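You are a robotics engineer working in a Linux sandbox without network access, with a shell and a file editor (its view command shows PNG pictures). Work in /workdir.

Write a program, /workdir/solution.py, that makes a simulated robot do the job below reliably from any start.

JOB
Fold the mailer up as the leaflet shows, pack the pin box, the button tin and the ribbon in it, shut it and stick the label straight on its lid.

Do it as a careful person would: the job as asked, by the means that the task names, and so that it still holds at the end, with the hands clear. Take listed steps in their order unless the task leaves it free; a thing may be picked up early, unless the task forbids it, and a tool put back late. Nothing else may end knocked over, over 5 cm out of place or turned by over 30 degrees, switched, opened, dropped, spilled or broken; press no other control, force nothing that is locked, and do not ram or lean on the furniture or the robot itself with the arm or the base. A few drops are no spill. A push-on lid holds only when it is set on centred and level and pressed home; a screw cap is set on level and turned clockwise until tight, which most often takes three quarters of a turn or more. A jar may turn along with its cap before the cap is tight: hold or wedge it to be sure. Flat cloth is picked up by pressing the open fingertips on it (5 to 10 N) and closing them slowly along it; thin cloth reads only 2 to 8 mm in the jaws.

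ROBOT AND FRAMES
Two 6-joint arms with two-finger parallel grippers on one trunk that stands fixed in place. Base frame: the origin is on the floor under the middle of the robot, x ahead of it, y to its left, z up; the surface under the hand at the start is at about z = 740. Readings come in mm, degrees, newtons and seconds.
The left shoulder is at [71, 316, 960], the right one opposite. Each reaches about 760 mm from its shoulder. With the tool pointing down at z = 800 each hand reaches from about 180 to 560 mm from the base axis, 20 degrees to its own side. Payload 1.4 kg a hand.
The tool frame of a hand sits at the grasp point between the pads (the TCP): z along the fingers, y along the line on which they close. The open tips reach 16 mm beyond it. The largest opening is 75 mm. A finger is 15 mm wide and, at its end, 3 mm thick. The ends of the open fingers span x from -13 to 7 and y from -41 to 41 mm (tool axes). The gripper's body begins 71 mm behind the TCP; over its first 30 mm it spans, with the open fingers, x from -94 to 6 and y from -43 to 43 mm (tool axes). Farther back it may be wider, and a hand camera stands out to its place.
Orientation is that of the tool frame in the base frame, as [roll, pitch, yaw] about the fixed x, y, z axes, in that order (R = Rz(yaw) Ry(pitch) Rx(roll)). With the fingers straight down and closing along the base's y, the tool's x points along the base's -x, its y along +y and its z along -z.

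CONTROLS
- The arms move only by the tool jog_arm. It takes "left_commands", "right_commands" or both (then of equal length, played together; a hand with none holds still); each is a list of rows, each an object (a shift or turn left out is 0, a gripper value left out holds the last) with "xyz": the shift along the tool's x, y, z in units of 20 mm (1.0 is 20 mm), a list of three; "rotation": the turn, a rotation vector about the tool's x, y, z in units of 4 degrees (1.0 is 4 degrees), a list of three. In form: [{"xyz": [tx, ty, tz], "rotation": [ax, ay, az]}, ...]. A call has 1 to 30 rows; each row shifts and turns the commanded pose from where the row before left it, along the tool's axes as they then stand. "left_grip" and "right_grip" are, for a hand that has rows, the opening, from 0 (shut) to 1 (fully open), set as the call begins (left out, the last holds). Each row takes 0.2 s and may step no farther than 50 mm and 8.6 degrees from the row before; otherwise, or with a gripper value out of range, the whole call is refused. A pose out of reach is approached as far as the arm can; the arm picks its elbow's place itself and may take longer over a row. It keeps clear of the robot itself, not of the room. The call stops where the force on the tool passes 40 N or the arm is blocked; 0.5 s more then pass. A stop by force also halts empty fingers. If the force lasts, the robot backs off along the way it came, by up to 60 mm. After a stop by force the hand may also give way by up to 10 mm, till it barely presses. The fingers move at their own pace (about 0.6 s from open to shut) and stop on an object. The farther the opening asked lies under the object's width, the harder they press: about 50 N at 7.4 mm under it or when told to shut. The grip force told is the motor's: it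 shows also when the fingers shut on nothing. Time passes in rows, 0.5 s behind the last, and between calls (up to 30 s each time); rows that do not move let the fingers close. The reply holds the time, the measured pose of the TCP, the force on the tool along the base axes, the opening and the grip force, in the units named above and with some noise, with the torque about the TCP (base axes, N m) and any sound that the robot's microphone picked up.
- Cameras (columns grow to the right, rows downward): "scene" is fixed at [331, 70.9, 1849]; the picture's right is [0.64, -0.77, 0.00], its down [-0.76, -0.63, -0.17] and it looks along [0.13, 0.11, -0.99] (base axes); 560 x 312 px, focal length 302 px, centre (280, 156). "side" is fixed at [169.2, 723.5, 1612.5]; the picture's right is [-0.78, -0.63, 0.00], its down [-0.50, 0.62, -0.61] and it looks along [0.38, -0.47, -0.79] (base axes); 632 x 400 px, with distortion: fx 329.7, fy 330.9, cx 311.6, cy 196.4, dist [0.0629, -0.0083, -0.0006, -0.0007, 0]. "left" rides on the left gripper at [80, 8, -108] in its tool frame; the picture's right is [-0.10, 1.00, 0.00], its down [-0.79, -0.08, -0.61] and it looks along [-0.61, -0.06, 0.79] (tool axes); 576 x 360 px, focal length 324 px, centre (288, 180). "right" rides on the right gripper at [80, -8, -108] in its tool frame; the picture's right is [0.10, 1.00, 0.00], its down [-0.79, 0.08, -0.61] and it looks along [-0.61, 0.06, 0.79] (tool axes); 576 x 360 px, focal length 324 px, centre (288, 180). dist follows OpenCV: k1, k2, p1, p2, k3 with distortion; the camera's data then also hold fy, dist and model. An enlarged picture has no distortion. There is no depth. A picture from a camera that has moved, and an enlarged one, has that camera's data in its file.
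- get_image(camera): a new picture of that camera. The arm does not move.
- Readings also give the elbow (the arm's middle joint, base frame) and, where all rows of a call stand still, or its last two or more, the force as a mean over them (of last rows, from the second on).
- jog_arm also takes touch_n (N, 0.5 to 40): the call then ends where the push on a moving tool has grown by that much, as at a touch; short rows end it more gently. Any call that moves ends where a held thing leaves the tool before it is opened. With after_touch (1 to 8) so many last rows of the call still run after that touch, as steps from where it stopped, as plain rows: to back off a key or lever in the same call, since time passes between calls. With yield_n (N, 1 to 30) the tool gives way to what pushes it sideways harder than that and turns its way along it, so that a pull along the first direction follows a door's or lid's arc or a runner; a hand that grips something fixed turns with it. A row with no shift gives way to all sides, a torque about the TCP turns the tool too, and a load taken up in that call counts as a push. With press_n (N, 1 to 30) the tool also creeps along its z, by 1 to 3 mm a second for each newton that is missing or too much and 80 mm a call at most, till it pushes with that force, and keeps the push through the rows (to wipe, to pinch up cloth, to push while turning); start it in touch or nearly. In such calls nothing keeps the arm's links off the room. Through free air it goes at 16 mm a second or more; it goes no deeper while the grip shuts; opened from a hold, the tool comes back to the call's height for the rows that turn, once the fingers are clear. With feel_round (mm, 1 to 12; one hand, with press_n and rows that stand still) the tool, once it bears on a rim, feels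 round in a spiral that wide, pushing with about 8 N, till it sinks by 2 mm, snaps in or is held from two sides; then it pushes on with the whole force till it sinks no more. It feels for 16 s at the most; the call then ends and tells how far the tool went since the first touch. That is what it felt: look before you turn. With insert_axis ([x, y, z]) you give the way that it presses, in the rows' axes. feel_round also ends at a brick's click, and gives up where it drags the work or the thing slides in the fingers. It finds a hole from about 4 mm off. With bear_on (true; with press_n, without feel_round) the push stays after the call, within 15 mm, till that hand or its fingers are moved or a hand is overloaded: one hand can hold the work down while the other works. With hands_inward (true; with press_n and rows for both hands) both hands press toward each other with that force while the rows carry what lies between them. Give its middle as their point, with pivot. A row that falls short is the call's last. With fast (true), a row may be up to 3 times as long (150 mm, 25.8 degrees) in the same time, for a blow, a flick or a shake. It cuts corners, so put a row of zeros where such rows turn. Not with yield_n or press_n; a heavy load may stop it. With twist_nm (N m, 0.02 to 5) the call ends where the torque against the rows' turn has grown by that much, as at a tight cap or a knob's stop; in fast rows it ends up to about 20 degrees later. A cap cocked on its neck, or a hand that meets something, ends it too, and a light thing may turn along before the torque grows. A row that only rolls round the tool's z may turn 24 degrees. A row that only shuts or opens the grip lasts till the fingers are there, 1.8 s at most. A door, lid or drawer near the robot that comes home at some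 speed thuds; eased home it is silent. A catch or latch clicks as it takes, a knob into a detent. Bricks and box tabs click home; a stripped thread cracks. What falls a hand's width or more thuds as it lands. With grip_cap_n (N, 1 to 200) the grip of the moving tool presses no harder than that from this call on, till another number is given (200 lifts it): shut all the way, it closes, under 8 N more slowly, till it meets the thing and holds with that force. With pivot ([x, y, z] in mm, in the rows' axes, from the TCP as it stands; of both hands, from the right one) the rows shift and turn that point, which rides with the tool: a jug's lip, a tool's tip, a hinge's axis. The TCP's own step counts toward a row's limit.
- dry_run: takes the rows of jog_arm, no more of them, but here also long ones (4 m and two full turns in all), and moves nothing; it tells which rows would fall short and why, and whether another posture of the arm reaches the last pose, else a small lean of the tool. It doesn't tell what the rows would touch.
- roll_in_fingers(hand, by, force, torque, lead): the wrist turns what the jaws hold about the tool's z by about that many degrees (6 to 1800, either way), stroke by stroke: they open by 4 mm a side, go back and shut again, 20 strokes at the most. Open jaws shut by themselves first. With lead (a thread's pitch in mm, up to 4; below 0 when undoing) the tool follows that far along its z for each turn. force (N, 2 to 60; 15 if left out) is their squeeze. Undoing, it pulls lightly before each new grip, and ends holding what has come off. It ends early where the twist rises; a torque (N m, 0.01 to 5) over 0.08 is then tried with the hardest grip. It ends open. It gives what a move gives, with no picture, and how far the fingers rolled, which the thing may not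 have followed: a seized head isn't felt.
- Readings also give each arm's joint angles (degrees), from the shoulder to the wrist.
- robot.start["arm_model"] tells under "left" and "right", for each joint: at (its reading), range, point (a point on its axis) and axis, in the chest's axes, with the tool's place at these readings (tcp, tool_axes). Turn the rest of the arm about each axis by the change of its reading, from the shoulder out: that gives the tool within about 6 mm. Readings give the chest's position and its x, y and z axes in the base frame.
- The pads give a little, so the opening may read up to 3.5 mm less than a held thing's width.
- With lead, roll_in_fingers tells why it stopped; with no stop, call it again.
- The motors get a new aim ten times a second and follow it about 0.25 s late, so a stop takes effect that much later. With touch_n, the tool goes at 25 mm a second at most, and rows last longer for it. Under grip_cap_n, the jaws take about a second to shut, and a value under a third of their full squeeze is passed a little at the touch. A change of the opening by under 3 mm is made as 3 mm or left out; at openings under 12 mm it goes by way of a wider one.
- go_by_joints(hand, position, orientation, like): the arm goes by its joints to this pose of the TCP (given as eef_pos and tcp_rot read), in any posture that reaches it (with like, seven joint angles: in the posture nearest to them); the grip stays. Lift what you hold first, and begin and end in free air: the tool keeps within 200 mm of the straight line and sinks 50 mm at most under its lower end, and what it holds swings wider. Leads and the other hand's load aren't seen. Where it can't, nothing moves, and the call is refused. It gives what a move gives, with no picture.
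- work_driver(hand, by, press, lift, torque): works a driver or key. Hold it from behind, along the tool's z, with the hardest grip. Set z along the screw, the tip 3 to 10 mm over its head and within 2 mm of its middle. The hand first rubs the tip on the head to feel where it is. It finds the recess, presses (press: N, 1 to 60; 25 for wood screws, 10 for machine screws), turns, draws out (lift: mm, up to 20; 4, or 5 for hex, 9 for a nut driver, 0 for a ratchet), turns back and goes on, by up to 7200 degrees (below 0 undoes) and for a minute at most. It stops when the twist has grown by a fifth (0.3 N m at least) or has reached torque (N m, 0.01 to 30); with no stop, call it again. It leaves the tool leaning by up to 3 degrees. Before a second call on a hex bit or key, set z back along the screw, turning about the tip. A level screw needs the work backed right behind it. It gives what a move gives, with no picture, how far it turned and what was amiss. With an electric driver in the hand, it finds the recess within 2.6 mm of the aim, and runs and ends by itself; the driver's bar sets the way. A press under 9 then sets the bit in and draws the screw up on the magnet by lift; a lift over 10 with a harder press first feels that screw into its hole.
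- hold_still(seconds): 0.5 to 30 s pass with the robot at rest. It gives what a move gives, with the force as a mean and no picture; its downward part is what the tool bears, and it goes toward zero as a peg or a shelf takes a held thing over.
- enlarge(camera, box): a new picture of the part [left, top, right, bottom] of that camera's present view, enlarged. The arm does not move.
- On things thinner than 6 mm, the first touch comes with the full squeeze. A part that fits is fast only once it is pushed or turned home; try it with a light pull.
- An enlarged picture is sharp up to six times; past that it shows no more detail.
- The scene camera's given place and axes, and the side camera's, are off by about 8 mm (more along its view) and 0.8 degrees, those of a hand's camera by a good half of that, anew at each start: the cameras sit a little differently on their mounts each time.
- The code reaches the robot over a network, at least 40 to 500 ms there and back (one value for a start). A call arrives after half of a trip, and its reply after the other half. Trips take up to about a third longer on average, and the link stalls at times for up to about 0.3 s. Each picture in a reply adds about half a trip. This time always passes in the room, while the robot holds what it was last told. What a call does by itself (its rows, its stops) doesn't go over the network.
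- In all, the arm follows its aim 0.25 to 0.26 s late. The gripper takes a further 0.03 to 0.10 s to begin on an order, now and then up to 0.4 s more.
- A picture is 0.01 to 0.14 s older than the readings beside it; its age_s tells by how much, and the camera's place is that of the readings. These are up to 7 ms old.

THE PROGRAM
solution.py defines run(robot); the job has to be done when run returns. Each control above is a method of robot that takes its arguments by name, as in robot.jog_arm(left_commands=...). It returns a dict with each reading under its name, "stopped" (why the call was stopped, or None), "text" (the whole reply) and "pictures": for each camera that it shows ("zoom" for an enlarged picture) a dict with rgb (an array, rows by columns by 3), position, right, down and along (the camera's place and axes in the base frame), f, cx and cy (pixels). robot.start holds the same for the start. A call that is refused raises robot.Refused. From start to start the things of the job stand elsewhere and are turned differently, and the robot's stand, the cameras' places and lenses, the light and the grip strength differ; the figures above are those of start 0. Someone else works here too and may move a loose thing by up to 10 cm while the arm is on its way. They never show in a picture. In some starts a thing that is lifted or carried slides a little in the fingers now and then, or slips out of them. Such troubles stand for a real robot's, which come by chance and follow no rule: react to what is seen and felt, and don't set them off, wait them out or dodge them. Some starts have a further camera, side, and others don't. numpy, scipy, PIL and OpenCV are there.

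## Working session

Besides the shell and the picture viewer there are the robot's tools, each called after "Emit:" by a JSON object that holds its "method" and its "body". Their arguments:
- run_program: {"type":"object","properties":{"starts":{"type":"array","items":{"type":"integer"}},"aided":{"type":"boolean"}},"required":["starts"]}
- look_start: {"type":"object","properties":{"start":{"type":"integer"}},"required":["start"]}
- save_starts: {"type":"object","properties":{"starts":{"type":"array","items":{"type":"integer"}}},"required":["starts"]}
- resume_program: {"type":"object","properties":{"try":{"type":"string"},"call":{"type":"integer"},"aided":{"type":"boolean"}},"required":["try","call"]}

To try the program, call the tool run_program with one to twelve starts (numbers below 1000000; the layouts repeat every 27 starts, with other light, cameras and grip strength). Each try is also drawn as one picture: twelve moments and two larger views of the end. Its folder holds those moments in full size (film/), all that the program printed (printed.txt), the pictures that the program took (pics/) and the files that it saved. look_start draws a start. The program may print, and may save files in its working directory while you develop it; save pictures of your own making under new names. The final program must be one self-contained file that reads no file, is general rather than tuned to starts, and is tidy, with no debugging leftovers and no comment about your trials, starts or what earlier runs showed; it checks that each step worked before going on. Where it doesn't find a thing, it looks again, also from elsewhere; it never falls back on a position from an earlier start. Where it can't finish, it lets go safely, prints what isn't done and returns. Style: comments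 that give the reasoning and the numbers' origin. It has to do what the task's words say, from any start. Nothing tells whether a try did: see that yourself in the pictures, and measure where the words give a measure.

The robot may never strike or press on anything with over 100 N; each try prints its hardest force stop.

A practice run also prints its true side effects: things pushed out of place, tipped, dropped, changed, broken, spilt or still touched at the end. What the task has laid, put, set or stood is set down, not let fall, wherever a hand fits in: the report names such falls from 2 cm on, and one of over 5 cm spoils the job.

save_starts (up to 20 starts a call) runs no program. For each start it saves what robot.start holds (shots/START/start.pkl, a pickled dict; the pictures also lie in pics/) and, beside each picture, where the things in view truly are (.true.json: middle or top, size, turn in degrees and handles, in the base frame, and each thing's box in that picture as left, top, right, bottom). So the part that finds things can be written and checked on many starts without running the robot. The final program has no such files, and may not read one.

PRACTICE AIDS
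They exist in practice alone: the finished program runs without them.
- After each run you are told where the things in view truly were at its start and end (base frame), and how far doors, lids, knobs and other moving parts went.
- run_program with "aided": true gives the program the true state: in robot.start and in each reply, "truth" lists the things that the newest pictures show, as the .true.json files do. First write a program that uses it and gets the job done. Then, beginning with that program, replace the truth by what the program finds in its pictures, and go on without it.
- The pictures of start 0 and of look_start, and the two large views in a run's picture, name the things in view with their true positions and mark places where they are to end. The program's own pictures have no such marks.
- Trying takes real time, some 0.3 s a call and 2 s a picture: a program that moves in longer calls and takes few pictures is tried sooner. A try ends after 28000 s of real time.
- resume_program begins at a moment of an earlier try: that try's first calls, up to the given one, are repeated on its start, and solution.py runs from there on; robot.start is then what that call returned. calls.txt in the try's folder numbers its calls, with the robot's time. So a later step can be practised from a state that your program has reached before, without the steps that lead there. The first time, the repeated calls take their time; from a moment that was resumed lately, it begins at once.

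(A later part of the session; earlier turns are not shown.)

```bash
cd /workdir && cat src/work.py
```

```text
# ---------------------------------------------------------------------------------------------- strokes
# A stroke is written for the mailer's right side, in its frame, and mirrored for the left. Each comes in several
# variants (mostly ways to lean the hand), and the one is taken that the arm reaches with the most room.

def lean(toward, tilt, camera):
    """Tool axes: fingers down, the camera's side at one heading, and then the hand leaned toward another."""
    return turn(way(toward + 90), tilt) @ axes(-Z, x=way(camera))


class Key:
    """One moment of a stroke. The inner face of one fingertip (finger: its side of the tool's y) is at point."""

    def __init__(self, point, R, width, finger=0, push=(0, 0, 0), angles=None):
        self.point, self.R, self.width, self.finger, self.push, self.angles = vec(*point), R, width, finger, vec(*push), angles or {}
        self.behind = 0                         # how far behind the fingertips the push acts
        self.carried = np.eye(4)                # where the hand has taken the mailer by then

    def moved(self, by, **changes):
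        key = copy.copy(self)
        key.__dict__.update(changes, point=self.point + by)
        return key

    def back(self, mm):
        return self.moved(-mm * self.R[:, 2], push=0 * Z)

    def placed(self, M, side):
        """The pose between the fingertips, the push, and where on the tool that acts."""
        M, flip, contact = M @ self.carried, vec(side, 1, 1), self.finger * self.width / 2 * Y
        T = pose(flip * (self.point - self.R @ contact), flip[:, None] * self.R * vec(1, side, 1))
        return M @ T, M[:3, :3] @ (flip * self.push), side * contact - self.behind * Z


class Stroke:
    """A variant of a stroke for one arm. make(**how) gives its keys; cost ranks it among the others."""

    def __init__(self, arm, side, make, how, cost, touch):
        self.arm, self.side, self.make, self.how, self.cost, self.touch = arm, side, make, how, cost, [on_side(name, side) for name in touch]
        self.shapes = []

    def keys(self):
        return self.make(**self.how)

    def revise(self, **how):
        self.keys = self.make(**self.how | how)


def variants(arms, make, touch, side=None, **ranges):
    """Strokes for all combinations of the ranges {name: {value: cost}}; side is each arm's own unless given."""
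    return [Stroke(arm, side or arm.side, make, dict(zip(ranges, values)), sum(r[v] for r, v in zip(ranges.values(), values)), touch)
            for arm in arms for values in itertools.product(*ranges.values())]


def around(best, step, below, above, cost=1.0):
    return {best + i * step: cost * abs(i) ** 1.3 for i in range(-below, above + 1)}


def crowding(spare):
    """Cost of having little room: none from 10 mm on, and steep where the margins are used up."""
    return 0.4 * max(0, 10 - spare) + 2 * max(0, -spare)


NO_PLAN = (np.inf,)     # a plan is its score, the lower the better, followed by its strokes


def best_of(plans):
    return min(plans, key=lambda plan: plan[0], default=NO_PLAN)


def strokes_of(plan):
    if plan is NO_PLAN:
        raise Trouble('the hands have no room for it')
    note(f'{plan[0]:.1f}', *plan[1:]) #dev
    return plan[1:]


class Bench:
    """The robot, the mailer and the things around it."""

    def __init__(self, body):
        self.body, self.mailer, self.table = body, Mailer(HANDIEST), None      # where to aim the cameras till it is seen
        self.ground = TABLE + 90                # the hands stay above this till the things on the table have been found
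        self.things, self.packed = {}, {}       # those that are packed are kept in the mailer's frame
        self.holder = None                      # the stroke of a hand that has the mailer in its jaws

    def supposing(self, M=None, angles=None, **changes):
        """A copy to plan with, in which the mailer stands at M or has these angles."""
        other = copy.copy(self)
        other.__dict__.update(changes, mailer=Mailer(self.mailer.M if M is None else M, self.mailer.angles).folded(angles))
        return other

    def angle(self, name, side=1):
        return self.mailer.angles[on_side(name, side)]

    def expect(self, angles, side=1):
        self.mailer = self.mailer.folded(angles, side)

    def space(self, mailer, touch=(), other=None):
        packed = {name: apply(mailer.M, thing.points) for name, thing in self.packed.items()}
        return Space({name: thing.points for name, thing in self.things.items()} | packed, mailer, self.ground, touch, other)

    # ------------------------------------------------------------------ planning

    def examine(self, stroke, least):
        """Find the stroke's postures and the room that they leave; give up once it is under least."""
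        arm, stroke.shapes, spare, q = stroke.arm, [], np.inf, None
        stroke.why = {} #dev
        for key in stroke.keys:
            T, push, contact = key.placed(self.mailer.M, stroke.side)
            q, left = arm.solve(T) if q is None else arm.follow(T, q)
            spare = min(spare, 2 * arm.room(q) - 3 - 3 * left)
            why(stroke, reach=2 * arm.room(q) - 3 - 3 * left) #dev
            if spare >= least and np.linalg.norm(push) > 2:
                # The robot checks the posture that it is aimed at, which under a push lies far from the true one.
                aimed = arm.strained(q, push, contact)
                stroke.shapes.append(Shape(arm, aimed - arm.bend(aimed), key.width))
                spare = min(spare, stroke.shapes[-1].from_trunk() - 8, 2 * arm.room(aimed))
                why(stroke, aimtrunk=stroke.shapes[-1].from_trunk() - 8, aim=2 * arm.room(aimed)) #dev
            if spare >= least:
                stroke.shapes.append(Shape(arm, q, key.width))
                mailer = self.mailer.folded(key.angles, stroke.side).carried(key.carried)
                margins = self.space(mailer, stroke.touch).margins(stroke.shapes[-1])
                spare = min(spare, *margins.values())
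                why(stroke, **margins) #dev
            if spare < least:
                break
        return spare

    def ranked(self, strokes, beside, count=1):
        """Plans for the best few of the strokes, while the other arm passes through the shapes beside[arm]."""
        found = []
        for stroke in sorted(strokes, key=lambda stroke: stroke.cost):
            limit = found[count - 1][0] if len(found) >= count else 45
            if stroke.cost >= limit:
                break
            least = max(-6, np.interp(limit - stroke.cost, [0, 4, 52], [10, 0, -20]))      # the inverse of crowding
            spare = self.examine(stroke, least)
            for other in beside.get(stroke.arm, ()):
                if spare >= least:
                    spare = min([shape.from_arm(other) - 8 for shape in stroke.shapes] + [spare])
                    why(stroke, arm=min([shape.from_arm(other) - 8 for shape in stroke.shapes])) #dev
            if spare >= least:
                found = sorted(found + [(stroke.cost + crowding(spare), stroke)], key=lambda plan: plan[0])
        return found[:count]

    def plan(self, strokes):
        """The best of the strokes, with the other arm at rest."""
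        return best_of(self.ranked(strokes, {self.body.other(arm): [Shape(arm, self.lookout(arm), 75)] for arm in self.body.arms}))

    def plan_pair(self, strokes, helpers):
        """One of the strokes, and one of helpers(other arm) to go with it."""
        best = NO_PLAN
        for score, stroke in self.ranked(strokes, {}, 4):
            if score < best[0] - 2:
                other = self.body.other(stroke.arm)
                best = best_of([best] + [(score + extra, stroke, helper) for extra, helper in self.ranked(helpers(other), {other: stroke.shapes})])
        return best

    # ------------------------------------------------------------------ free air

    def travel(self, arm, q, width, load=0):
        """To the posture q, clear of everything known. Empty jaws go to width on the way."""
        arm.load = load
        try:
            other = self.body.other(arm)
            rows = self.space(self.mailer, other=Shape(other, other.aim_q, other.width)).route(arm, q, arm.width, width)
        finally:
            arm.load = 0
        if load:
            return self.body.play({arm: rows})
        if abs(width - 75 * arm.grip) > 1 and len(rows) > 1:
            self.body.play({arm: rows[:len(rows) // 2]})
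            rows = rows[len(rows) // 2:]
        arm.grip = width / 75
        self.body.play({arm: rows}, grip_cap_n=200)

    def approach(self, stroke, load=0):
        """To the stroke's first key."""
        key = stroke.keys[0]
        q, left = stroke.arm.solve(key.placed(self.mailer.M, stroke.side)[0])
        if left > 8:
            raise Trouble(f'the {stroke.arm.name} arm cannot reach its work')
        self.travel(stroke.arm, q, key.width, load)

    def lookout(self, arm):
        """High and to its own side, where an arm hides little from above and its camera sees the walls end on."""
        return arm.watching(apply(self.mailer.M, (0, 30, 50)), vec(290, 0.6 * self.mailer.M[1, 3] - 510 * arm.side, 1040))

    def rest(self, *arms):
        for arm in arms:
            q = self.lookout(arm)
            if sweep(q - arm.aim_q) > 45 or arm.grip < 1:
                self.travel(arm, q, 75)

    def back_off(self):
        """After a mishap: end every push, open the jaws a little and draw the hands back, the one that holds last."""
        holder, self.holder = self.holder, None
        for arm in sorted(self.body.arms, key=lambda arm: bool(holder) and arm is holder.arm):
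            T, rows = arm.now, [arm.q]
            if T[2, 3] < TABLE + 215:
                for mm in (0, 0, 0, 15, 30, 45, 60):
                    rows.append(arm.follow(shifted(T, mm * unit(Z / 3 - T[:3, 2])), rows[-1], lever=60)[0])
                arm.push = np.zeros(3)
                self.body.play({arm: rows[:3]})
                arm.grip = min(1, (arm.width + 14 * (arm.width > 1)) / 75)
                self.body.play({arm: rows})

    # ------------------------------------------------------------------ looking

    def see(self, cameras, loose=(), others=()):
        """Fit the mailer to new pictures; others are further likely states. Gives how far it was off, and how well it fits."""
        guesses = [self.mailer.folded(angles) for angles in ({}, *others)]
        pics = [self.body.close_up(camera, np.vstack([guess.points(PANELS) for guess in guesses])) for camera in cameras]
        found, share = RIM.search(guesses, pics, loose)
        # While the back wall is low, the lid's weight may tip the floor up; the floor comes down as the wall is lifted.
        M = on_table(*found.M[:2, 3], heading(found.M[:, 0]))
        self.mailer = Mailer(M, found.angles).folded({'back wall': found.angles['back wall'] + np.degrees(found.M[2, 1])})
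        surveyed(self, guesses, loose, pics, share) #dev
        return np.dot(gap(M, guesses[0].M), (1, 2)), share

    def survey(self, loose=(), others=()):
        """Look at the mailer from above and from both sides, till it is where the cameras were aimed."""
        for _ in range(4):
            self.rest(*self.body.arms)
            angles = self.mailer.angles
            off, share = self.see(('scene', 'left', 'right'), loose, others)
            if off < 40 and share > 0.15:
                return
            self.mailer = Mailer(self.mailer.M, angles)
            loose = loose if share > 0.15 else RIM.names[1:]
        raise Trouble('the mailer cannot be made out')

    def viewpoints(self):
        """Names of cameras to try, one after the other, with the arms parked elsewhere in between."""
        yield 'scene'
        for aside, ahead in ((330, 330), (170, 0), (560, 450)):
            for arm in self.body.arms:
                self.travel(arm, arm.watching(vec(480, -ahead * arm.side, TABLE), vec(170, -aside * arm.side, 1110)), 75)
            yield from ('scene', 'left', 'right')

    def standing(self, name, T):
        """The pose T, at the height of what the thing would lie on there."""
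        def over(F, size):
            return (np.abs(apply(inv(F), T[:3, 3])[:2]) < vec(*size[:2]) / 2).all()
        on_board = 'board' in self.things and over(self.things['board'].T, SIZES['board'])
        height = SIZES['feeder'][2] if name == 'label' else CARD if over(self.mailer.M, (186, 98)) else SIZES['board'][2] * on_board
        return shifted(on_table(*T[:2, 3], heading(T[:, 0])), height * Z)

    def inspect(self, name, camera, T, reach=14, sway=90):
        """The thing's pose if a close-up shows it near T and in T's plane, else None."""
        outline = Outline(name, self.body.close_up(camera, T[None, :3, 3], max(SIZES[name]) / 2 + reach + 15), T)
        x, score = outline.refine(np.zeros(3), reach, sway)
        inspected(self, name, camera, outline, x, score) #dev
        return outline.placed(x) if score > CLEARLY else None

    def find(self, name, likely=None):
        """A thing's pose: where it is likely to be, or else anywhere on the table."""
        def places(camera):
            if likely is not None:
                yield likely
            whole = Outline(name, self.body.look(camera), self.standing(name, on_table(520, 0, 0)))
            yield from map(whole.placed, whole.candidates(350, 750))

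        for camera in self.viewpoints():
            for T in places(camera):
                T = self.inspect(name, camera, self.standing(name, T))
                if T is not None:
                    return T
        raise Trouble(f'the {name} is nowhere to be seen')

    def begin(self, stroke, load=0):
        """To the stroke's first key, with the other arm out of the way. Someone may have moved the mailer meanwhile."""
        other, planned = self.body.other(stroke.arm), self.mailer
        self.rest(other)
        self.approach(stroke, load)
        off, _ = self.see(('scene', other.name))
        self.mailer = Mailer(self.mailer.M, planned.angles)
        if off > 10:
            raise Moved('the mailer was moved')
        self.mailer = planned

    # ------------------------------------------------------------------ at the work

    def go(self, stroke, *keys, mm=15, deg=6, squeeze=0, **options):
        """Along straight lines through the keys, with the jaws as the first has them."""
        arm = stroke.arm
        rows, A, q, push = [], arm.aim, arm.aim_q, arm.push
        for key in keys:
            B, next_push, arm.contact = key.placed(self.mailer.M, stroke.side)
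            d, a = gap(A, B)
            n = int(max(d / mm, a / deg, np.linalg.norm(next_push - push) / 5) * 0.999) + 1
            for t in np.arange(1, n + 1) / n:
                q, left = arm.follow(between(A, B, t), q)
                if left > 0.5:
                    q, left = arm.follow(between(A, B, t), q, lever=50)     # at a joint's end the hand leans a little instead
                if left > 8:
                    raise Trouble(f'the {arm.name} arm cannot reach its work')
                rows.append(np.r_[q, push + t * (next_push - push)])
            A, push = B, next_push
        arm.grip = max(0, keys[0].width - squeeze) / 75
        self.body.play({arm: rows}, **options)

    def poise(self, stroke, *keys, **options):
        """As go, but ending in free air and as exactly as the joints allow."""
        self.go(stroke, *keys, **options)
        self.body.settle(stroke.arm)

    def pinch(self, stroke, key):
        """Shut the jaws on card, which they read as 2 to 2.6 mm."""
        self.go(stroke, key, key, key, squeeze=CARD)
        if not 1 < stroke.arm.width < 6:
            raise Trouble(f'the {stroke.arm.name} jaws missed the card')

    def insist(self, stroke, *keys, within=3, **options):
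        """As go, against card that pushes back: at each key the push grows till the fingertip is there. True if it is."""
        extra = np.zeros(3)
        for key in keys:
            for _ in range(6):
                self.go(stroke, *[key.moved(0, push=key.push + extra)] * 2, mm=8, **options)
                frame = self.mailer.M[:3, :3] * vec(stroke.side, 1, 1)
                miss = (key.point - self.fingertip(stroke, key.finger)) * vec(0, 1, 1)
                if np.linalg.norm(miss) < within:
                    break
                extra += 0.8 * stroke.arm.force_for(frame @ miss) @ frame
                extra /= max(1, np.linalg.norm(extra) / 8)
            peek(self, f'{_} {key.point} {key.push + extra}', stroke, key.finger) #dev
            if np.linalg.norm(miss) > 3 * within:
                return False
        return True

    def fingertip(self, stroke, finger=0):
        """Where a fingertip is, in the stroke's own frame."""
        p = apply(stroke.arm.now, stroke.side * finger * stroke.arm.width / 2 * Y)
        return apply(inv(self.mailer.M), p) * vec(stroke.side, 1, 1)

    def follow_holder(self):
        """The mailer goes where the hand that holds it goes."""
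        held, now = self.holder.keys[3].placed(np.eye(4), self.holder.side)[0], self.holder.arm.now
        yaw = heading((now @ inv(held))[:, 1]) - 90
        self.mailer = Mailer(on_table(*(now[:3, 3] - turn(Z, yaw) @ held[:3, 3])[:2], yaw), self.mailer.angles)

    @contextlib.contextmanager
    def gripped(self, stroke):
        """One hand holds a panel meanwhile. The stroke's keys: above, around it, shut, and pressing down."""
        above, around_it, shut, upright = stroke.keys[:4]
        self.begin(stroke)
        self.poise(stroke, around_it)
        self.pinch(stroke, shut)
        self.holder = stroke
        self.go(stroke, upright, squeeze=CARD)
        self.expect(upright.angles)
        self.follow_holder()
        yield
        self.follow_holder()
        self.go(stroke, stroke.keys[2], squeeze=CARD)
        self.go(stroke, *[stroke.keys[1]] * 2, stroke.keys[0])
        self.holder = None
        self.expect(stroke.keys[0].angles)

    @contextlib.contextmanager
    def pressed(self, stroke):
        """One hand presses the mailer down meanwhile. The stroke's keys: above, near, in touch, and pressing."""
        self.begin(stroke)
        self.poise(stroke, stroke.keys[1])
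        self.go(stroke, *stroke.keys[2:4], mm=4)
        yield
        self.go(stroke, *stroke.keys[2::-1])
```

```bash
cd /workdir && cat src/cal.py src/move.py src/main.py src/dev.py exp.py
```

```text
# ---------------------------------------------------------------------------------------------- getting ready

def view_postures(bench, arm, count=9):
    """Postures in which the hand's camera shows much of the blank's outline, with the joints as unlike as can be."""
    rng, found, M, space = np.random.default_rng(0), [], bench.mailer.M, bench.space(bench.mailer)
    for _ in range(5000):
        T = pose(apply(M, rng.uniform([-130, -110, 105], [130, 110, 180])), lean(*rng.uniform(0, [360, 48, 360])))
        eye, sight = apply(T, LENS), T[:3, :3] @ vec(-0.45, 0, 0.89)
        hit = apply(inv(M), eye + sight * (TABLE - eye[2]) / sight[2])
        if sight[2] < -0.6 and np.hypot(hit[0], hit[1] - 40) < 100 and eye[2] > TABLE + 215 and len(found) < 80:
            q, left = arm.solve(T)
            if left < 0.5 and arm.room(q) > 6 and min(space.margins(Shape(arm, q, 75)).values()) > 12:
                found.append(q)
    if len(found) < count:
        raise Trouble(f'the {arm.name} hand cannot get a view of the blank')
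    qs, chosen = np.array(found) / vec(15, 15, 25, 20, 20, 60), [0]
    while len(chosen) < count:
        chosen.append(np.argmax(np.linalg.norm(qs[:, None] - qs[chosen], axis=2).min(1)))
    return sorted((found[i] for i in chosen), key=lambda q: q[5])


def find_blank(bench, blank):
    """The flat blank, the table and the leaflet, as the scene camera has them."""
    for camera in bench.viewpoints():
        if camera == 'scene':
            pic = bench.body.look(camera)
            M, share = blank.find(pic)
            print('blank', share) #dev
            if share > 0.7:
                bench.table, foot = table_and_leaflet(pic, M)
                if foot is not None:
                    bench.things['leaflet'] = Thing(foot @ pose(10 * Y, turn(X, -25)), (520, 10, 330), 16)
                return M
    raise Trouble('the flat mailer is nowhere to be seen')


def calibrate(bench):
    """The readings are degrees off, the scene camera by centimetres. The flat blank is a known target for both."""
    body, blank = bench.body, Blank()
    for _ in range(3):
        bench.rest(*body.arms)
        bench.mailer, views = Mailer(find_blank(bench, blank)), {arm: [] for arm in body.arms}
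        for arm in body.arms:
            for q in view_postures(bench, arm):
                bench.travel(arm, q, 75)
                body.wait()
                views[arm].append(body.look(arm.name))
            bench.rest(arm)
        unmoved = np.dot(gap(bench.mailer.M, find_blank(bench, blank)), (1, 3)) < 8
        M, errors, misfit = adjust(blank, views, bench.mailer.M)
        print('calibrated', unmoved, M[:2, 3].round(1), round(heading(M[:, 0]), 1), round(misfit, 2), np.round(errors, 1).tolist()) #dev
        if unmoved and misfit < 3:
            break
    else:
        raise Trouble('the views of the flat mailer do not agree')
    for arm, e in zip(views, errors):
        arm.offset, arm.mount = e[:6], arm.mount @ nudge(e[6:])
    body.overhead, bench.mailer = M @ inv(bench.mailer.M) @ body.overhead, Mailer(M)
    pic = body.close_up('scene', bench.mailer.points(PANELS))
    pic.T, pic.doubts = Picture(body.robot.start['pictures']['scene']).T, vec(8, 8, 16, 1, 1, 1)
    _, _, (body.overhead,) = RIM.fit(bench.mailer, np.full(len(PANELS) + 3, 1e-3), [pic])
    calibrated(bench, pic, _) #dev
    find_blank(bench, blank)


def find_label(bench, likely=None):
    """The label's pose, with y toward the end that is still on the dark feeder."""
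    T = bench.find('label', likely)
    beside = Outline('label', bench.body.look('scene'), T).shown(np.array([[(x, s * y, 0) for x in (-45, 0, 45) for y in (50, 70)] for s in (1, -1)]))
    T = T @ pose(0 * Z, turn(Z, 180 * np.argmin(beside.mean(1))))
    bench.things['feeder'] = Thing(T @ pose(vec(0, 31, -SIZES['feeder'][2])), SIZES['feeder'])
    return T


def find_items(bench, **likely):
    """Each item, on the table or in the mailer."""
    known = {name: thing.T for name, thing in bench.things.items()} | {name: bench.mailer.M @ thing.T for name, thing in bench.packed.items()}
    for name, size in ITEMS.items():
        T = bench.find(name, (known | likely).get(name))
        bench.things.pop(name, None)
        bench.packed.pop(name, None)
        if np.isclose(T[2, 3], TABLE + CARD):
            bench.packed[name] = Thing(inv(bench.mailer.M) @ T, size, 3)
        else:
            bench.things[name] = Thing(T, size, 3)


def find_board(bench):
    """It lies under the row of items."""
    a, b = max(itertools.combinations([bench.things[name].T[:3, 3] for name in ITEMS], 2), key=lambda pair: np.linalg.norm(pair[0] - pair[1]))
    outline = Outline('board', bench.body.look('scene'), on_table(*(a + b)[:2] / 2, heading(b - a) + 90))
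    x, score = outline.refine(np.zeros(3), 50, 30)
    inspected(bench, 'board', 'scene', outline, x, score) #dev
    bench.things['board'] = Thing(outline.placed(x * (score > 0.3)), SIZES['board'], 4)


def get_ready(bench):
    calibrate(bench)
    find_label(bench)
    find_items(bench)
    find_board(bench)
    for name, size in ITEMS.items():
        bench.things[name] = Thing(bench.standing(name, bench.things[name].T), size, 3)
    bench.ground = TABLE


# ---------------------------------------------------------------------------------------------- holding and moving the mailer

LID_TOP = 62.0          # height of the shut lid
EFFORT = 5              # by how much a plan's score has to gain for a move of the mailer to be worth it


def by_front_wall(bench, arm, D=None):
    """The jaws take the front wall from above, stand it upright and press the mailer down by it, or take it along by D."""
    wall = PANELS['front wall']

    def make(u, tilt, rest=bench.angle('front wall')):
        def at(deg, width, force=0):
            point = apply(about(wall.hinge, wall.axis, deg), (u, -88, CARD / 2))
            return Key(point, turn(wall.axis, deg - 90) @ lean(0, tilt, 0), width, push=-force * Z, angles={'front wall': deg})
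        keys = [at(rest, 36).back(55), at(rest, 36), at(rest, CARD), at(90, CARD, 9 if D is None else 1)]
        return keys if D is None else keys + along(keys[3], D) + [key.moved(0, carried=D) for key in keys[1::-1]]

    return variants([arm], make, ['front wall'], u=around(55, 10, 3, 1), tilt=around(42, 8, 4, 0, 2 if D is None else 0.5))


def along(key, D):
    return [key.moved(0, carried=between(np.eye(4), D, t)) for t in np.linspace(0, 1, 4)]


def by_pressing(bench, D, places, height):
    """Two fingertips press on level card and take it along by D: they grip it twice as well as the table does."""
    def make(u, toward, tilt):
        R = lean(toward, tilt, toward)
        down = Key((u, -8, height + 6 * abs(R[2, 0])), R, 56)
        keys = [down.back(45).moved(10 * Z), down.moved(8 * Z), down, down.moved(0, push=-10 * Z)]
        shift = apply(D, down.point) - down.point
        dragging = down.moved(0, push=keys[3].push + 4.5 * shift / max(np.linalg.norm(shift), 10))
        return keys + along(dragging, D) + [key.moved(0, carried=D) for key in keys[::-3]]

    headings = {base + off: abs(off) / 10 for base in (0, 180) for off in (0, -20, 20, -40, 40)}
    return variants(bench.body.arms, make, ['lid'] * (height > CARD), side=1, u=dict.fromkeys(places, 0), toward=headings, tilt=around(0, 15, 1, 2))


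def move_toward(bench, goal):
    """One leg of the way; pressing fingertips slip by a fifth of it, and must stay on their panel."""
    M, shut = bench.mailer.M, bench.angle('lid') > 80
    walled = bench.angle('front wall') > 50 and not shut
    most = 1 / max(1, *np.divide(gap(M, goal), (220, 45) if walled else (110, 35)))
    for share in (most, 0.6 * most, 0.3 * most):
        D = inv(M) @ between(M, goal, share)
        if walled:
            _, *strokes = bench.plan([stroke for arm in bench.body.arms for stroke in by_front_wall(bench, arm, D)])
        else:
            _, *strokes = bench.plan(by_pressing(bench, D, (0,), LID_TOP) if shut else by_pressing(bench, D, (124, -124), CARD))
        for stroke in strokes:
            note(f'move {goal[:2, 3].round()} {heading(goal[:, 0]):.0f} x{share:.1f}', stroke) #dev
            if walled:
                with bench.gripped(stroke):
                    bench.go(stroke, *stroke.keys[4:8], squeeze=CARD)
            else:
                with bench.pressed(stroke):
                    bench.go(stroke, *stroke.keys[4:9], mm=12, deg=5)
                    bench.mailer = bench.mailer.carried(D)
                bench.mailer = Mailer(between(M, goal, 0.85 * share), bench.mailer.angles)
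            return
    raise Trouble('no hand has room to move the mailer')


def likely_places(bench, strokes):
    """Poses that the mailer can be slid to, first those that promise room for strokes like these (planned at HANDIEST)."""
    M, things = bench.mailer.M, cKDTree(np.vstack([thing.points for thing in bench.things.values()]))
    card = apply(inv(M), bench.mailer.points(PANELS))
    feet = cv2.convexHull(np.float32(card[(card[:, 2] < 25) & (card[:, 1] > -90), :2]))[:, 0]
    parts = [np.c_[shape.points()] for stroke in strokes for shape in stroke.shapes]
    hands = np.unique(12 * np.round(np.vstack(parts + [np.r_[HANDIEST[:3, 3], 0]]) / 12), axis=0)
    hands = hands[hands[:, 2] - hands[:, 3] < TABLE + 110]

    def room(pts, radii=0):
        return (np.minimum(things.query(pts, distance_upper_bound=80)[0], 80) - radii).min()

    def awkward(T):
        off = np.r_[T[:2, 3] - HANDIEST[:2, 3], heading(T[:, 0]) + 90] / (45, 170, 22)
        spare = room(apply(T @ inv(HANDIEST), hands[:, :3]), hands[:, 3]) - 15
        return off @ off + np.dot(gap(M, T), (1 / 100, 1 / 35)) + min(0.3 * crowding(spare), 9)

    grid = [on_table(*x) for x in itertools.product(range(305, 486, 30), range(-280, 321, 40), range(-135, -44, 15))]
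    tightest = min(18, room(apply(M, card)) - 2)
    for T in sorted(grid, key=awkward):
        if (room(apply(T, card)) > 22 and all(room(apply(between(M, T, t), card)) > tightest for t in np.arange(0.1, 1, 0.1))
                and all(cv2.pointPolygonTest(bench.table, tuple(apply(T, (*foot, 0))[:2]), False) > 0 for foot in feet)):
            yield T


def make_room(bench, plan):
    """The strokes of plan(bench). The mailer is moved first if they would have much more room elsewhere."""
    here = plan(bench)
    free = plan(bench.supposing(HANDIEST, things={})) if here[0] > EFFORT else here
    for _ in range(2):
        if here[0] < free[0] + EFFORT:
            break
        best = here[0] - EFFORT, None
        for n, T in zip(range(24), likely_places(bench, free[1:])):
            best = best_of([best, (plan(bench.supposing(T))[0], T)])
            if best[0] < free[0] + 1.5 + 0.7 * n:
                break
        print(f'  here {here[0]:.1f} free {free[0]:.1f} best {best[0]:.1f} after', n) #dev
        if best[1] is None:
            break
        for _ in range(4):
            move_toward(bench, best[1])
            bench.survey()
            far, turned = gap(bench.mailer.M, best[1])
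            if far < 25 and turned < 7:
                break
        here = plan(bench)
        if here[0] < best[0] + EFFORT:
            break
    return strokes_of(here)


class Step:
    """One thing to achieve: plan finds its strokes, do makes them, and done judges by what was seen afterwards."""
    tries = 4
    needs = ()          # steps that have to hold first
    loose = ()          # creases that may have any angle afterwards
    others = ()         # how several creases lie if it fails

    def __init__(self, bench, what):
        self.bench, self.what, self.made = bench, what, 0

    def attempt(self):
        self.do(*make_room(self.bench, self.plan))

    def look(self):
        self.bench.survey(self.loose, self.others)

    def achieve(self):
        why, self.made = 'it did not stay', 0
        for _ in range(self.tries + 3):
            if self.done() or self.made >= self.tries:
                break
            for step in self.needs:
                step.achieve()
            announce(self) #dev
            try:
                self.attempt()
                self.made += 1
            except Trouble as trouble:
                print('  TROUBLE', trouble) #dev
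                why, self.made = trouble, self.made + (not isinstance(trouble, Moved))
                self.bench.back_off()
            self.look()
        if not self.done():
            raise Trouble(f'could not {self.what} ({why})')


# ---------------------------------------------------------------------------------------------- the job

def leaflet(bench):
    """The steps, in the leaflet's order."""
    left, right = bench.body.arms
    # The back wall comes first, or the lid's weight tips the blank over; and once more, as it has to stand by itself.
    # The inner walls' edges are lifted before the front wall is in the way.
    walls = [FoldWall(bench, 'back wall', 76, 66), *[LiftEdge(bench, SIDE_PANELS[2], -28, [side]) for side in (1, -1)],
             FoldWall(bench, 'front wall', 64, 54), FoldWall(bench, 'back wall', 86, 79)]
    ears = [FoldEar(bench, arm, name) for arm in (right, left) for name in ('right front ear', 'right back ear')]
    sides = [RaiseSide(bench, left), RaiseSide(bench, right), RollSide(bench, right), RollSide(bench, left)]
    lid = [FoldWing(bench, right), FoldWing(bench, left), FoldFlap(bench, 'fold the tuck flap'), Shut(bench, 'shut the lid')]
    label = [LayLabel(bench, 'lay the label on the lid'), PressLabel(bench, 'stick the label down straight')]
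    return walls + ears + sides + [Pack(bench, name) for name in SLOTS] + lid + label


def run(robot):
    robot = Counting(robot) #dev
    robot.start = pickle.load(open('/workdir/runs/' + RESUME, 'rb'))['start'] if RESUME else robot.start #dev
    bench = Bench(Body(robot))
    bench, first = begin_dev(bench, robot) #dev
    steps = leaflet(bench)
    steps = steps[max(0, first):STOP] #dev
    try:
        get_ready(bench)
        while steps:
            checkpoint(bench, steps) #dev
            steps[0].achieve()
            steps.pop(0)
        checkpoint(bench, steps) #dev
        print('Done: the mailer is folded, packed, shut and labelled.')
    except (Trouble, robot.Refused) as trouble:
        print(f'Stopped: {trouble}.\nNot done:', ', '.join(dict.fromkeys(step.what for step in steps)))
        with contextlib.suppress(Trouble, robot.Refused):
            bench.back_off()
            bench.rest(*bench.body.arms)

import pickle, os, sys
DIGITS = 0; WANT = ['F', 'B']
np.set_printoptions(suppress=True, precision=1, linewidth=200)
class Counting:
    def __init__(self, robot): self.r, self.n, self.start, self.Refused = robot, 0, robot.start, robot.Refused
    def __getattr__(self, k):
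        f = getattr(self.r, k)
        def g(**kw):
            self.n += 1
            self.last = f(**kw)
            for t in self.last.get('truth', []): TRUTH[t['name']] = t
            if k in ('jog_arm', 'hold_still', 'go_by_joints'):
                for l in self.last['text'].splitlines():
                    if not (l.startswith(('time', 'chest', 'stops so')) or 'joints allow' in l or any(l.split(':')[0].endswith(e) for e in ('eef_pos', 'tcp_rot', 'force', 'moment', 'width', 'angles', 'elbow'))): print(f'   ({self.n})', l[:250])
            return self.last
        return g
def save(body, tag, **kw):
    r = body.robot; body.wait(); body.robot = None
    pickle.dump(dict(body=body.__dict__ and {k: v for k, v in body.__dict__.items() if k not in ('left', 'right', 'arms')}, left=body.left.__dict__ | {'chain': body.left.chain.__dict__}, right=body.right.__dict__ | {'chain': body.right.chain.__dict__}, n=r.n, start=r.start, **kw), open(f'{tag}.pkl', 'wb'))
    body.robot = r
    print('SAVED', tag, 'call', r.n)
def load(robot, path):
    d = pickle.load(open(path, 'rb'))
    r = Counting(robot); r.n = d['n']; r.start = d['start']
    body = Body(r); body.__dict__.update(d['body']); body.robot = r
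    for a in body.arms:
        ch = a.chain; ch.__dict__.update(d[a.name]['chain']); a.__dict__.update(d[a.name]); a.chain = ch
    return body, d
SHORT = {'front wall': 'F', 'back wall': 'B', 'lid': 'LID', 'tuck flap': 'T', 'right front ear': 'rfe', 'left front ear': 'lfe', 'right back ear': 'rbe', 'left back ear': 'lbe', 'right outer wall': 'RO', 'left outer wall': 'LO', 'right wall top': 'RT', 'left wall top': 'LT', 'right inner wall': 'RI', 'left inner wall': 'LI', 'right lid wing': 'rw', 'left lid wing': 'lw'}
def true_M(seen):
    a = seen['mailer']; ang = {k: seen['mailer ' + k]['now'] for k in PANELS if 'mailer ' + k in seen}
    def known(k): return k == 'floor' or (k in ang and known(PANELS[k].parent))
    ks = [k for k in ang if known(PANELS[k].parent)]; m = Mailer(np.eye(4), ang)
    def res(x):
        M = on_table(*x); out = [x - vec(*a['centre'][:2], a['yaw'])]
        for k in ks:
            F = M @ m.frames[PANELS[k].parent]; e = apply(inv(F), seen['mailer ' + k]['pivot']) - PANELS[k].hinge
            out.append([e @ PANELS[k].out] + ([e @ PANELS[k].axis] if 'ear' not in k and 'wing' not in k else []))
        return np.concatenate(out)
    return on_table(*least_squares(res, vec(*a['centre'][:2], a['yaw']), loss='soft_l1').x)
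def why(s, **kw):
    for k, v in kw.items(): s.why[k] = min(v, s.why.get(k, 99))
def note(what, *strokes):
    for s in strokes: print('  *', what, s.arm.name, s.side, str(getattr(s, 'info', {k: np.round(v).astype(int).tolist() for k, v in s.how.items()})).replace('\n', '').replace('.', '').replace('  ', '').replace("'", ''), ' '.join(f'{k}:{v:.0f}' for k, v in s.why.items() if v < 10))
import time; T0 = time.time(); TRUTH = {}; CORR = np.eye(4); PEEK = True; STOP = None; RESUME = None
def announce(step): print(f'== {step.what} #{step.made} call {step.bench.body.robot.n} real {time.time() - T0:.0f} cpu {time.process_time():.0f}')
def angles_text(seen): return ' '.join(f"{v}={seen['mailer ' + k]['now']:.0f}" for k, v in SHORT.items() if 'mailer ' + k in seen and abs(seen['mailer ' + k]['now']) >= 1.5)
def peek(bench, tag, stroke=None, finger=0, at=(0, 30, 50), size=150):
    body, M = bench.body, bench.mailer.M; r = body.robot; s = ''
    if stroke: tag += f' tip {bench.fingertip(stroke, finger)} w {stroke.arm.width} f {M[:3, :3].T @ stroke.arm.felt * vec(stroke.side, 1, 1)}'
    if PEEK:
        cam = 'side' if 'side' in r.start['pictures'] else 'scene'
        pic = Picture(r.start['pictures'][cam]); p = apply(M, at)
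        c = pic.pixels(p); s = size * pic.f / np.linalg.norm(p - pic.T[:3, 3]); k = pic.size[0] / pic.size[1]
        rep = r.enlarge(camera=cam, box=[int(v) for v in np.clip([c[0] - s * k, c[1] - s, c[0] + s * k, c[1] + s], 0, np.tile(pic.size, 2))])
        seen = {t['name']: t for t in rep.get('truth', [])}; s = angles_text(seen)
        if 'mailer' in seen:
            m = seen['mailer']; e = inv(M) @ CORR @ true_M(seen); s += f" | M {e[0, 3]:.1f} {e[1, 3]:.1f} {heading(e[:, 0]):.1f}" + (f" tilt {m['tilt']}" if m['tilt'] else '')
    print(f'  [{r.n}] {tag}: {s}', body.heard[-40:])
def lpeek(bench, stroke, tag): peek(bench, tag, stroke, size=80)
def true_things(th, C=np.eye(4)):
    at = lambda n, z=0: C @ shifted(on_table(*th[n]['centre'][:2], th[n]['yaw']), z * Z)
    out = {n: Thing(at(n, 8), ITEMS[n], 3) for n in ITEMS}
    a, b = (vec(*th[n]['centre']) for n in ('button tin', 'ribbon'))
    out['board'] = Thing(C @ on_table(*(a + b)[:2] / 2, heading(b - a) + 90), (100, 230, 8), 4)
    out['feeder'] = Thing(at('label') @ pose(31 * Y), SIZES['feeder'])
    return out
def things_of(i, C=np.eye(4)):
    import json, glob
    return true_things({t['name']: t for t in json.load(open(glob.glob(f'/workdir/shots/{i}/pics/*scene.true.json')[0]))['things']}, C)
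def true_mailer(guess):
    return Mailer(CORR @ true_M(TRUTH), {**guess.angles, **{k: TRUTH['mailer ' + k]['now'] for k in SHORT if 'mailer ' + k in TRUTH}})
def compare(m, t):
    e = inv(t.M) @ m.M
    return f"err {e[0, 3]:.1f} {e[1, 3]:.1f} {heading(e[:, 0]):.1f} | " + ' '.join(f'{v}={m.angles[k]:.0f}' + (f'({t.angles[k]:.0f})' if abs(m.angles[k] - t.angles[k]) > 2.5 else '') for k, v in SHORT.items() if max(abs(m.angles[k]), abs(t.angles[k])) > 3)
def slim(p): return {k: v for k, v in p.__dict__.items() if k not in ('edges', 'evidence', 'logs')}
def surveyed(bench, guesses, loose, pics, share):
    t = true_mailer(bench.mailer) if 'mailer' in TRUTH else bench.mailer; n = bench.body.robot.n
    pickle.dump(dict(guess=(guesses[0].M, guesses[0].angles), others=[g.angles for g in guesses[1:]], true=(t.M, t.angles), found=(bench.mailer.M, bench.mailer.angles), loose=loose, pics=[slim(p) for p in pics]), open(f'v{n:04d}.pkl', 'wb'))
    text = compare(bench.mailer, t)
    print(f'  <{n}> {share:.2f} at {bench.mailer.M[:2, 3].round()} {heading(bench.mailer.M[:, 0]):.0f}', text if len(pics) > 2 else text.split('|')[0])
    for k in [k for k in TRUTH if k.startswith('mailer ')]: del TRUTH[k]
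def inspected(bench, name, camera, outline, x, score):
    T, t, e = outline.placed(x), TRUTH.get('parts board' if name == 'board' else name), ''
    if t: e = f"err {(T[:3, 3] - apply(CORR, t['centre']))[:2]} {wrap(heading(T[:, 0]) - t['yaw'] - heading(CORR[:, 0]), 180) * (not outline.round):.1f}"
    pickle.dump(dict(name=name, F=outline.F, x=x, pic=slim(outline.pic), true=t and apply(CORR, t['centre'])), open(f'i{bench.body.robot.n:04d}.pkl', 'wb'))
    print(f'  ({bench.body.robot.n}) {name} {camera} {score:.2f} at {T[:3, 3].round()} by {x}', e)
def calibrated(bench, pic, m):
    global CORR
    if 'mailer' in TRUTH: CORR = bench.mailer.M @ inv(true_M(TRUTH))
    print('scene', round(RIM.agreement(bench.mailer, [bench.body.overhead], [pic], 2) / len(pic.edges[0]), 2), (inv(pic.T) @ bench.body.overhead)[:3, 3], 'corr', apply(CORR, bench.mailer.M[:3, 3]) - bench.mailer.M[:3, 3], round(heading(CORR[:, 0]), 2))
def checkpoint(bench, steps):
    k = len(leaflet(bench)[:STOP]) - len(steps); f = lambda d: {n: (t.T, t.size, t.berth) for n, t in d.items()}
    save(bench.body, f'k{k:02d}', k=k, M=bench.mailer.M, angles=bench.mailer.angles, things=f(bench.things), packed=f(bench.packed), table=bench.table, corr=CORR)
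def begin_dev(bench, robot):
    global CORR, get_ready
    if not RESUME: return bench, 0
    body, d = load(robot.r, '/workdir/runs/' + RESUME); bench = Bench(body); bench.ground = TABLE
    bench.mailer, bench.table, CORR = Mailer(d['M'], d['angles']), d['table'], d['corr']
    bench.things, bench.packed = ({n: Thing(*v) for n, v in d[k].items()} for k in ('things', 'packed'))
    get_ready = lambda bench: None
    return bench, d['k']
STOP = 0
```

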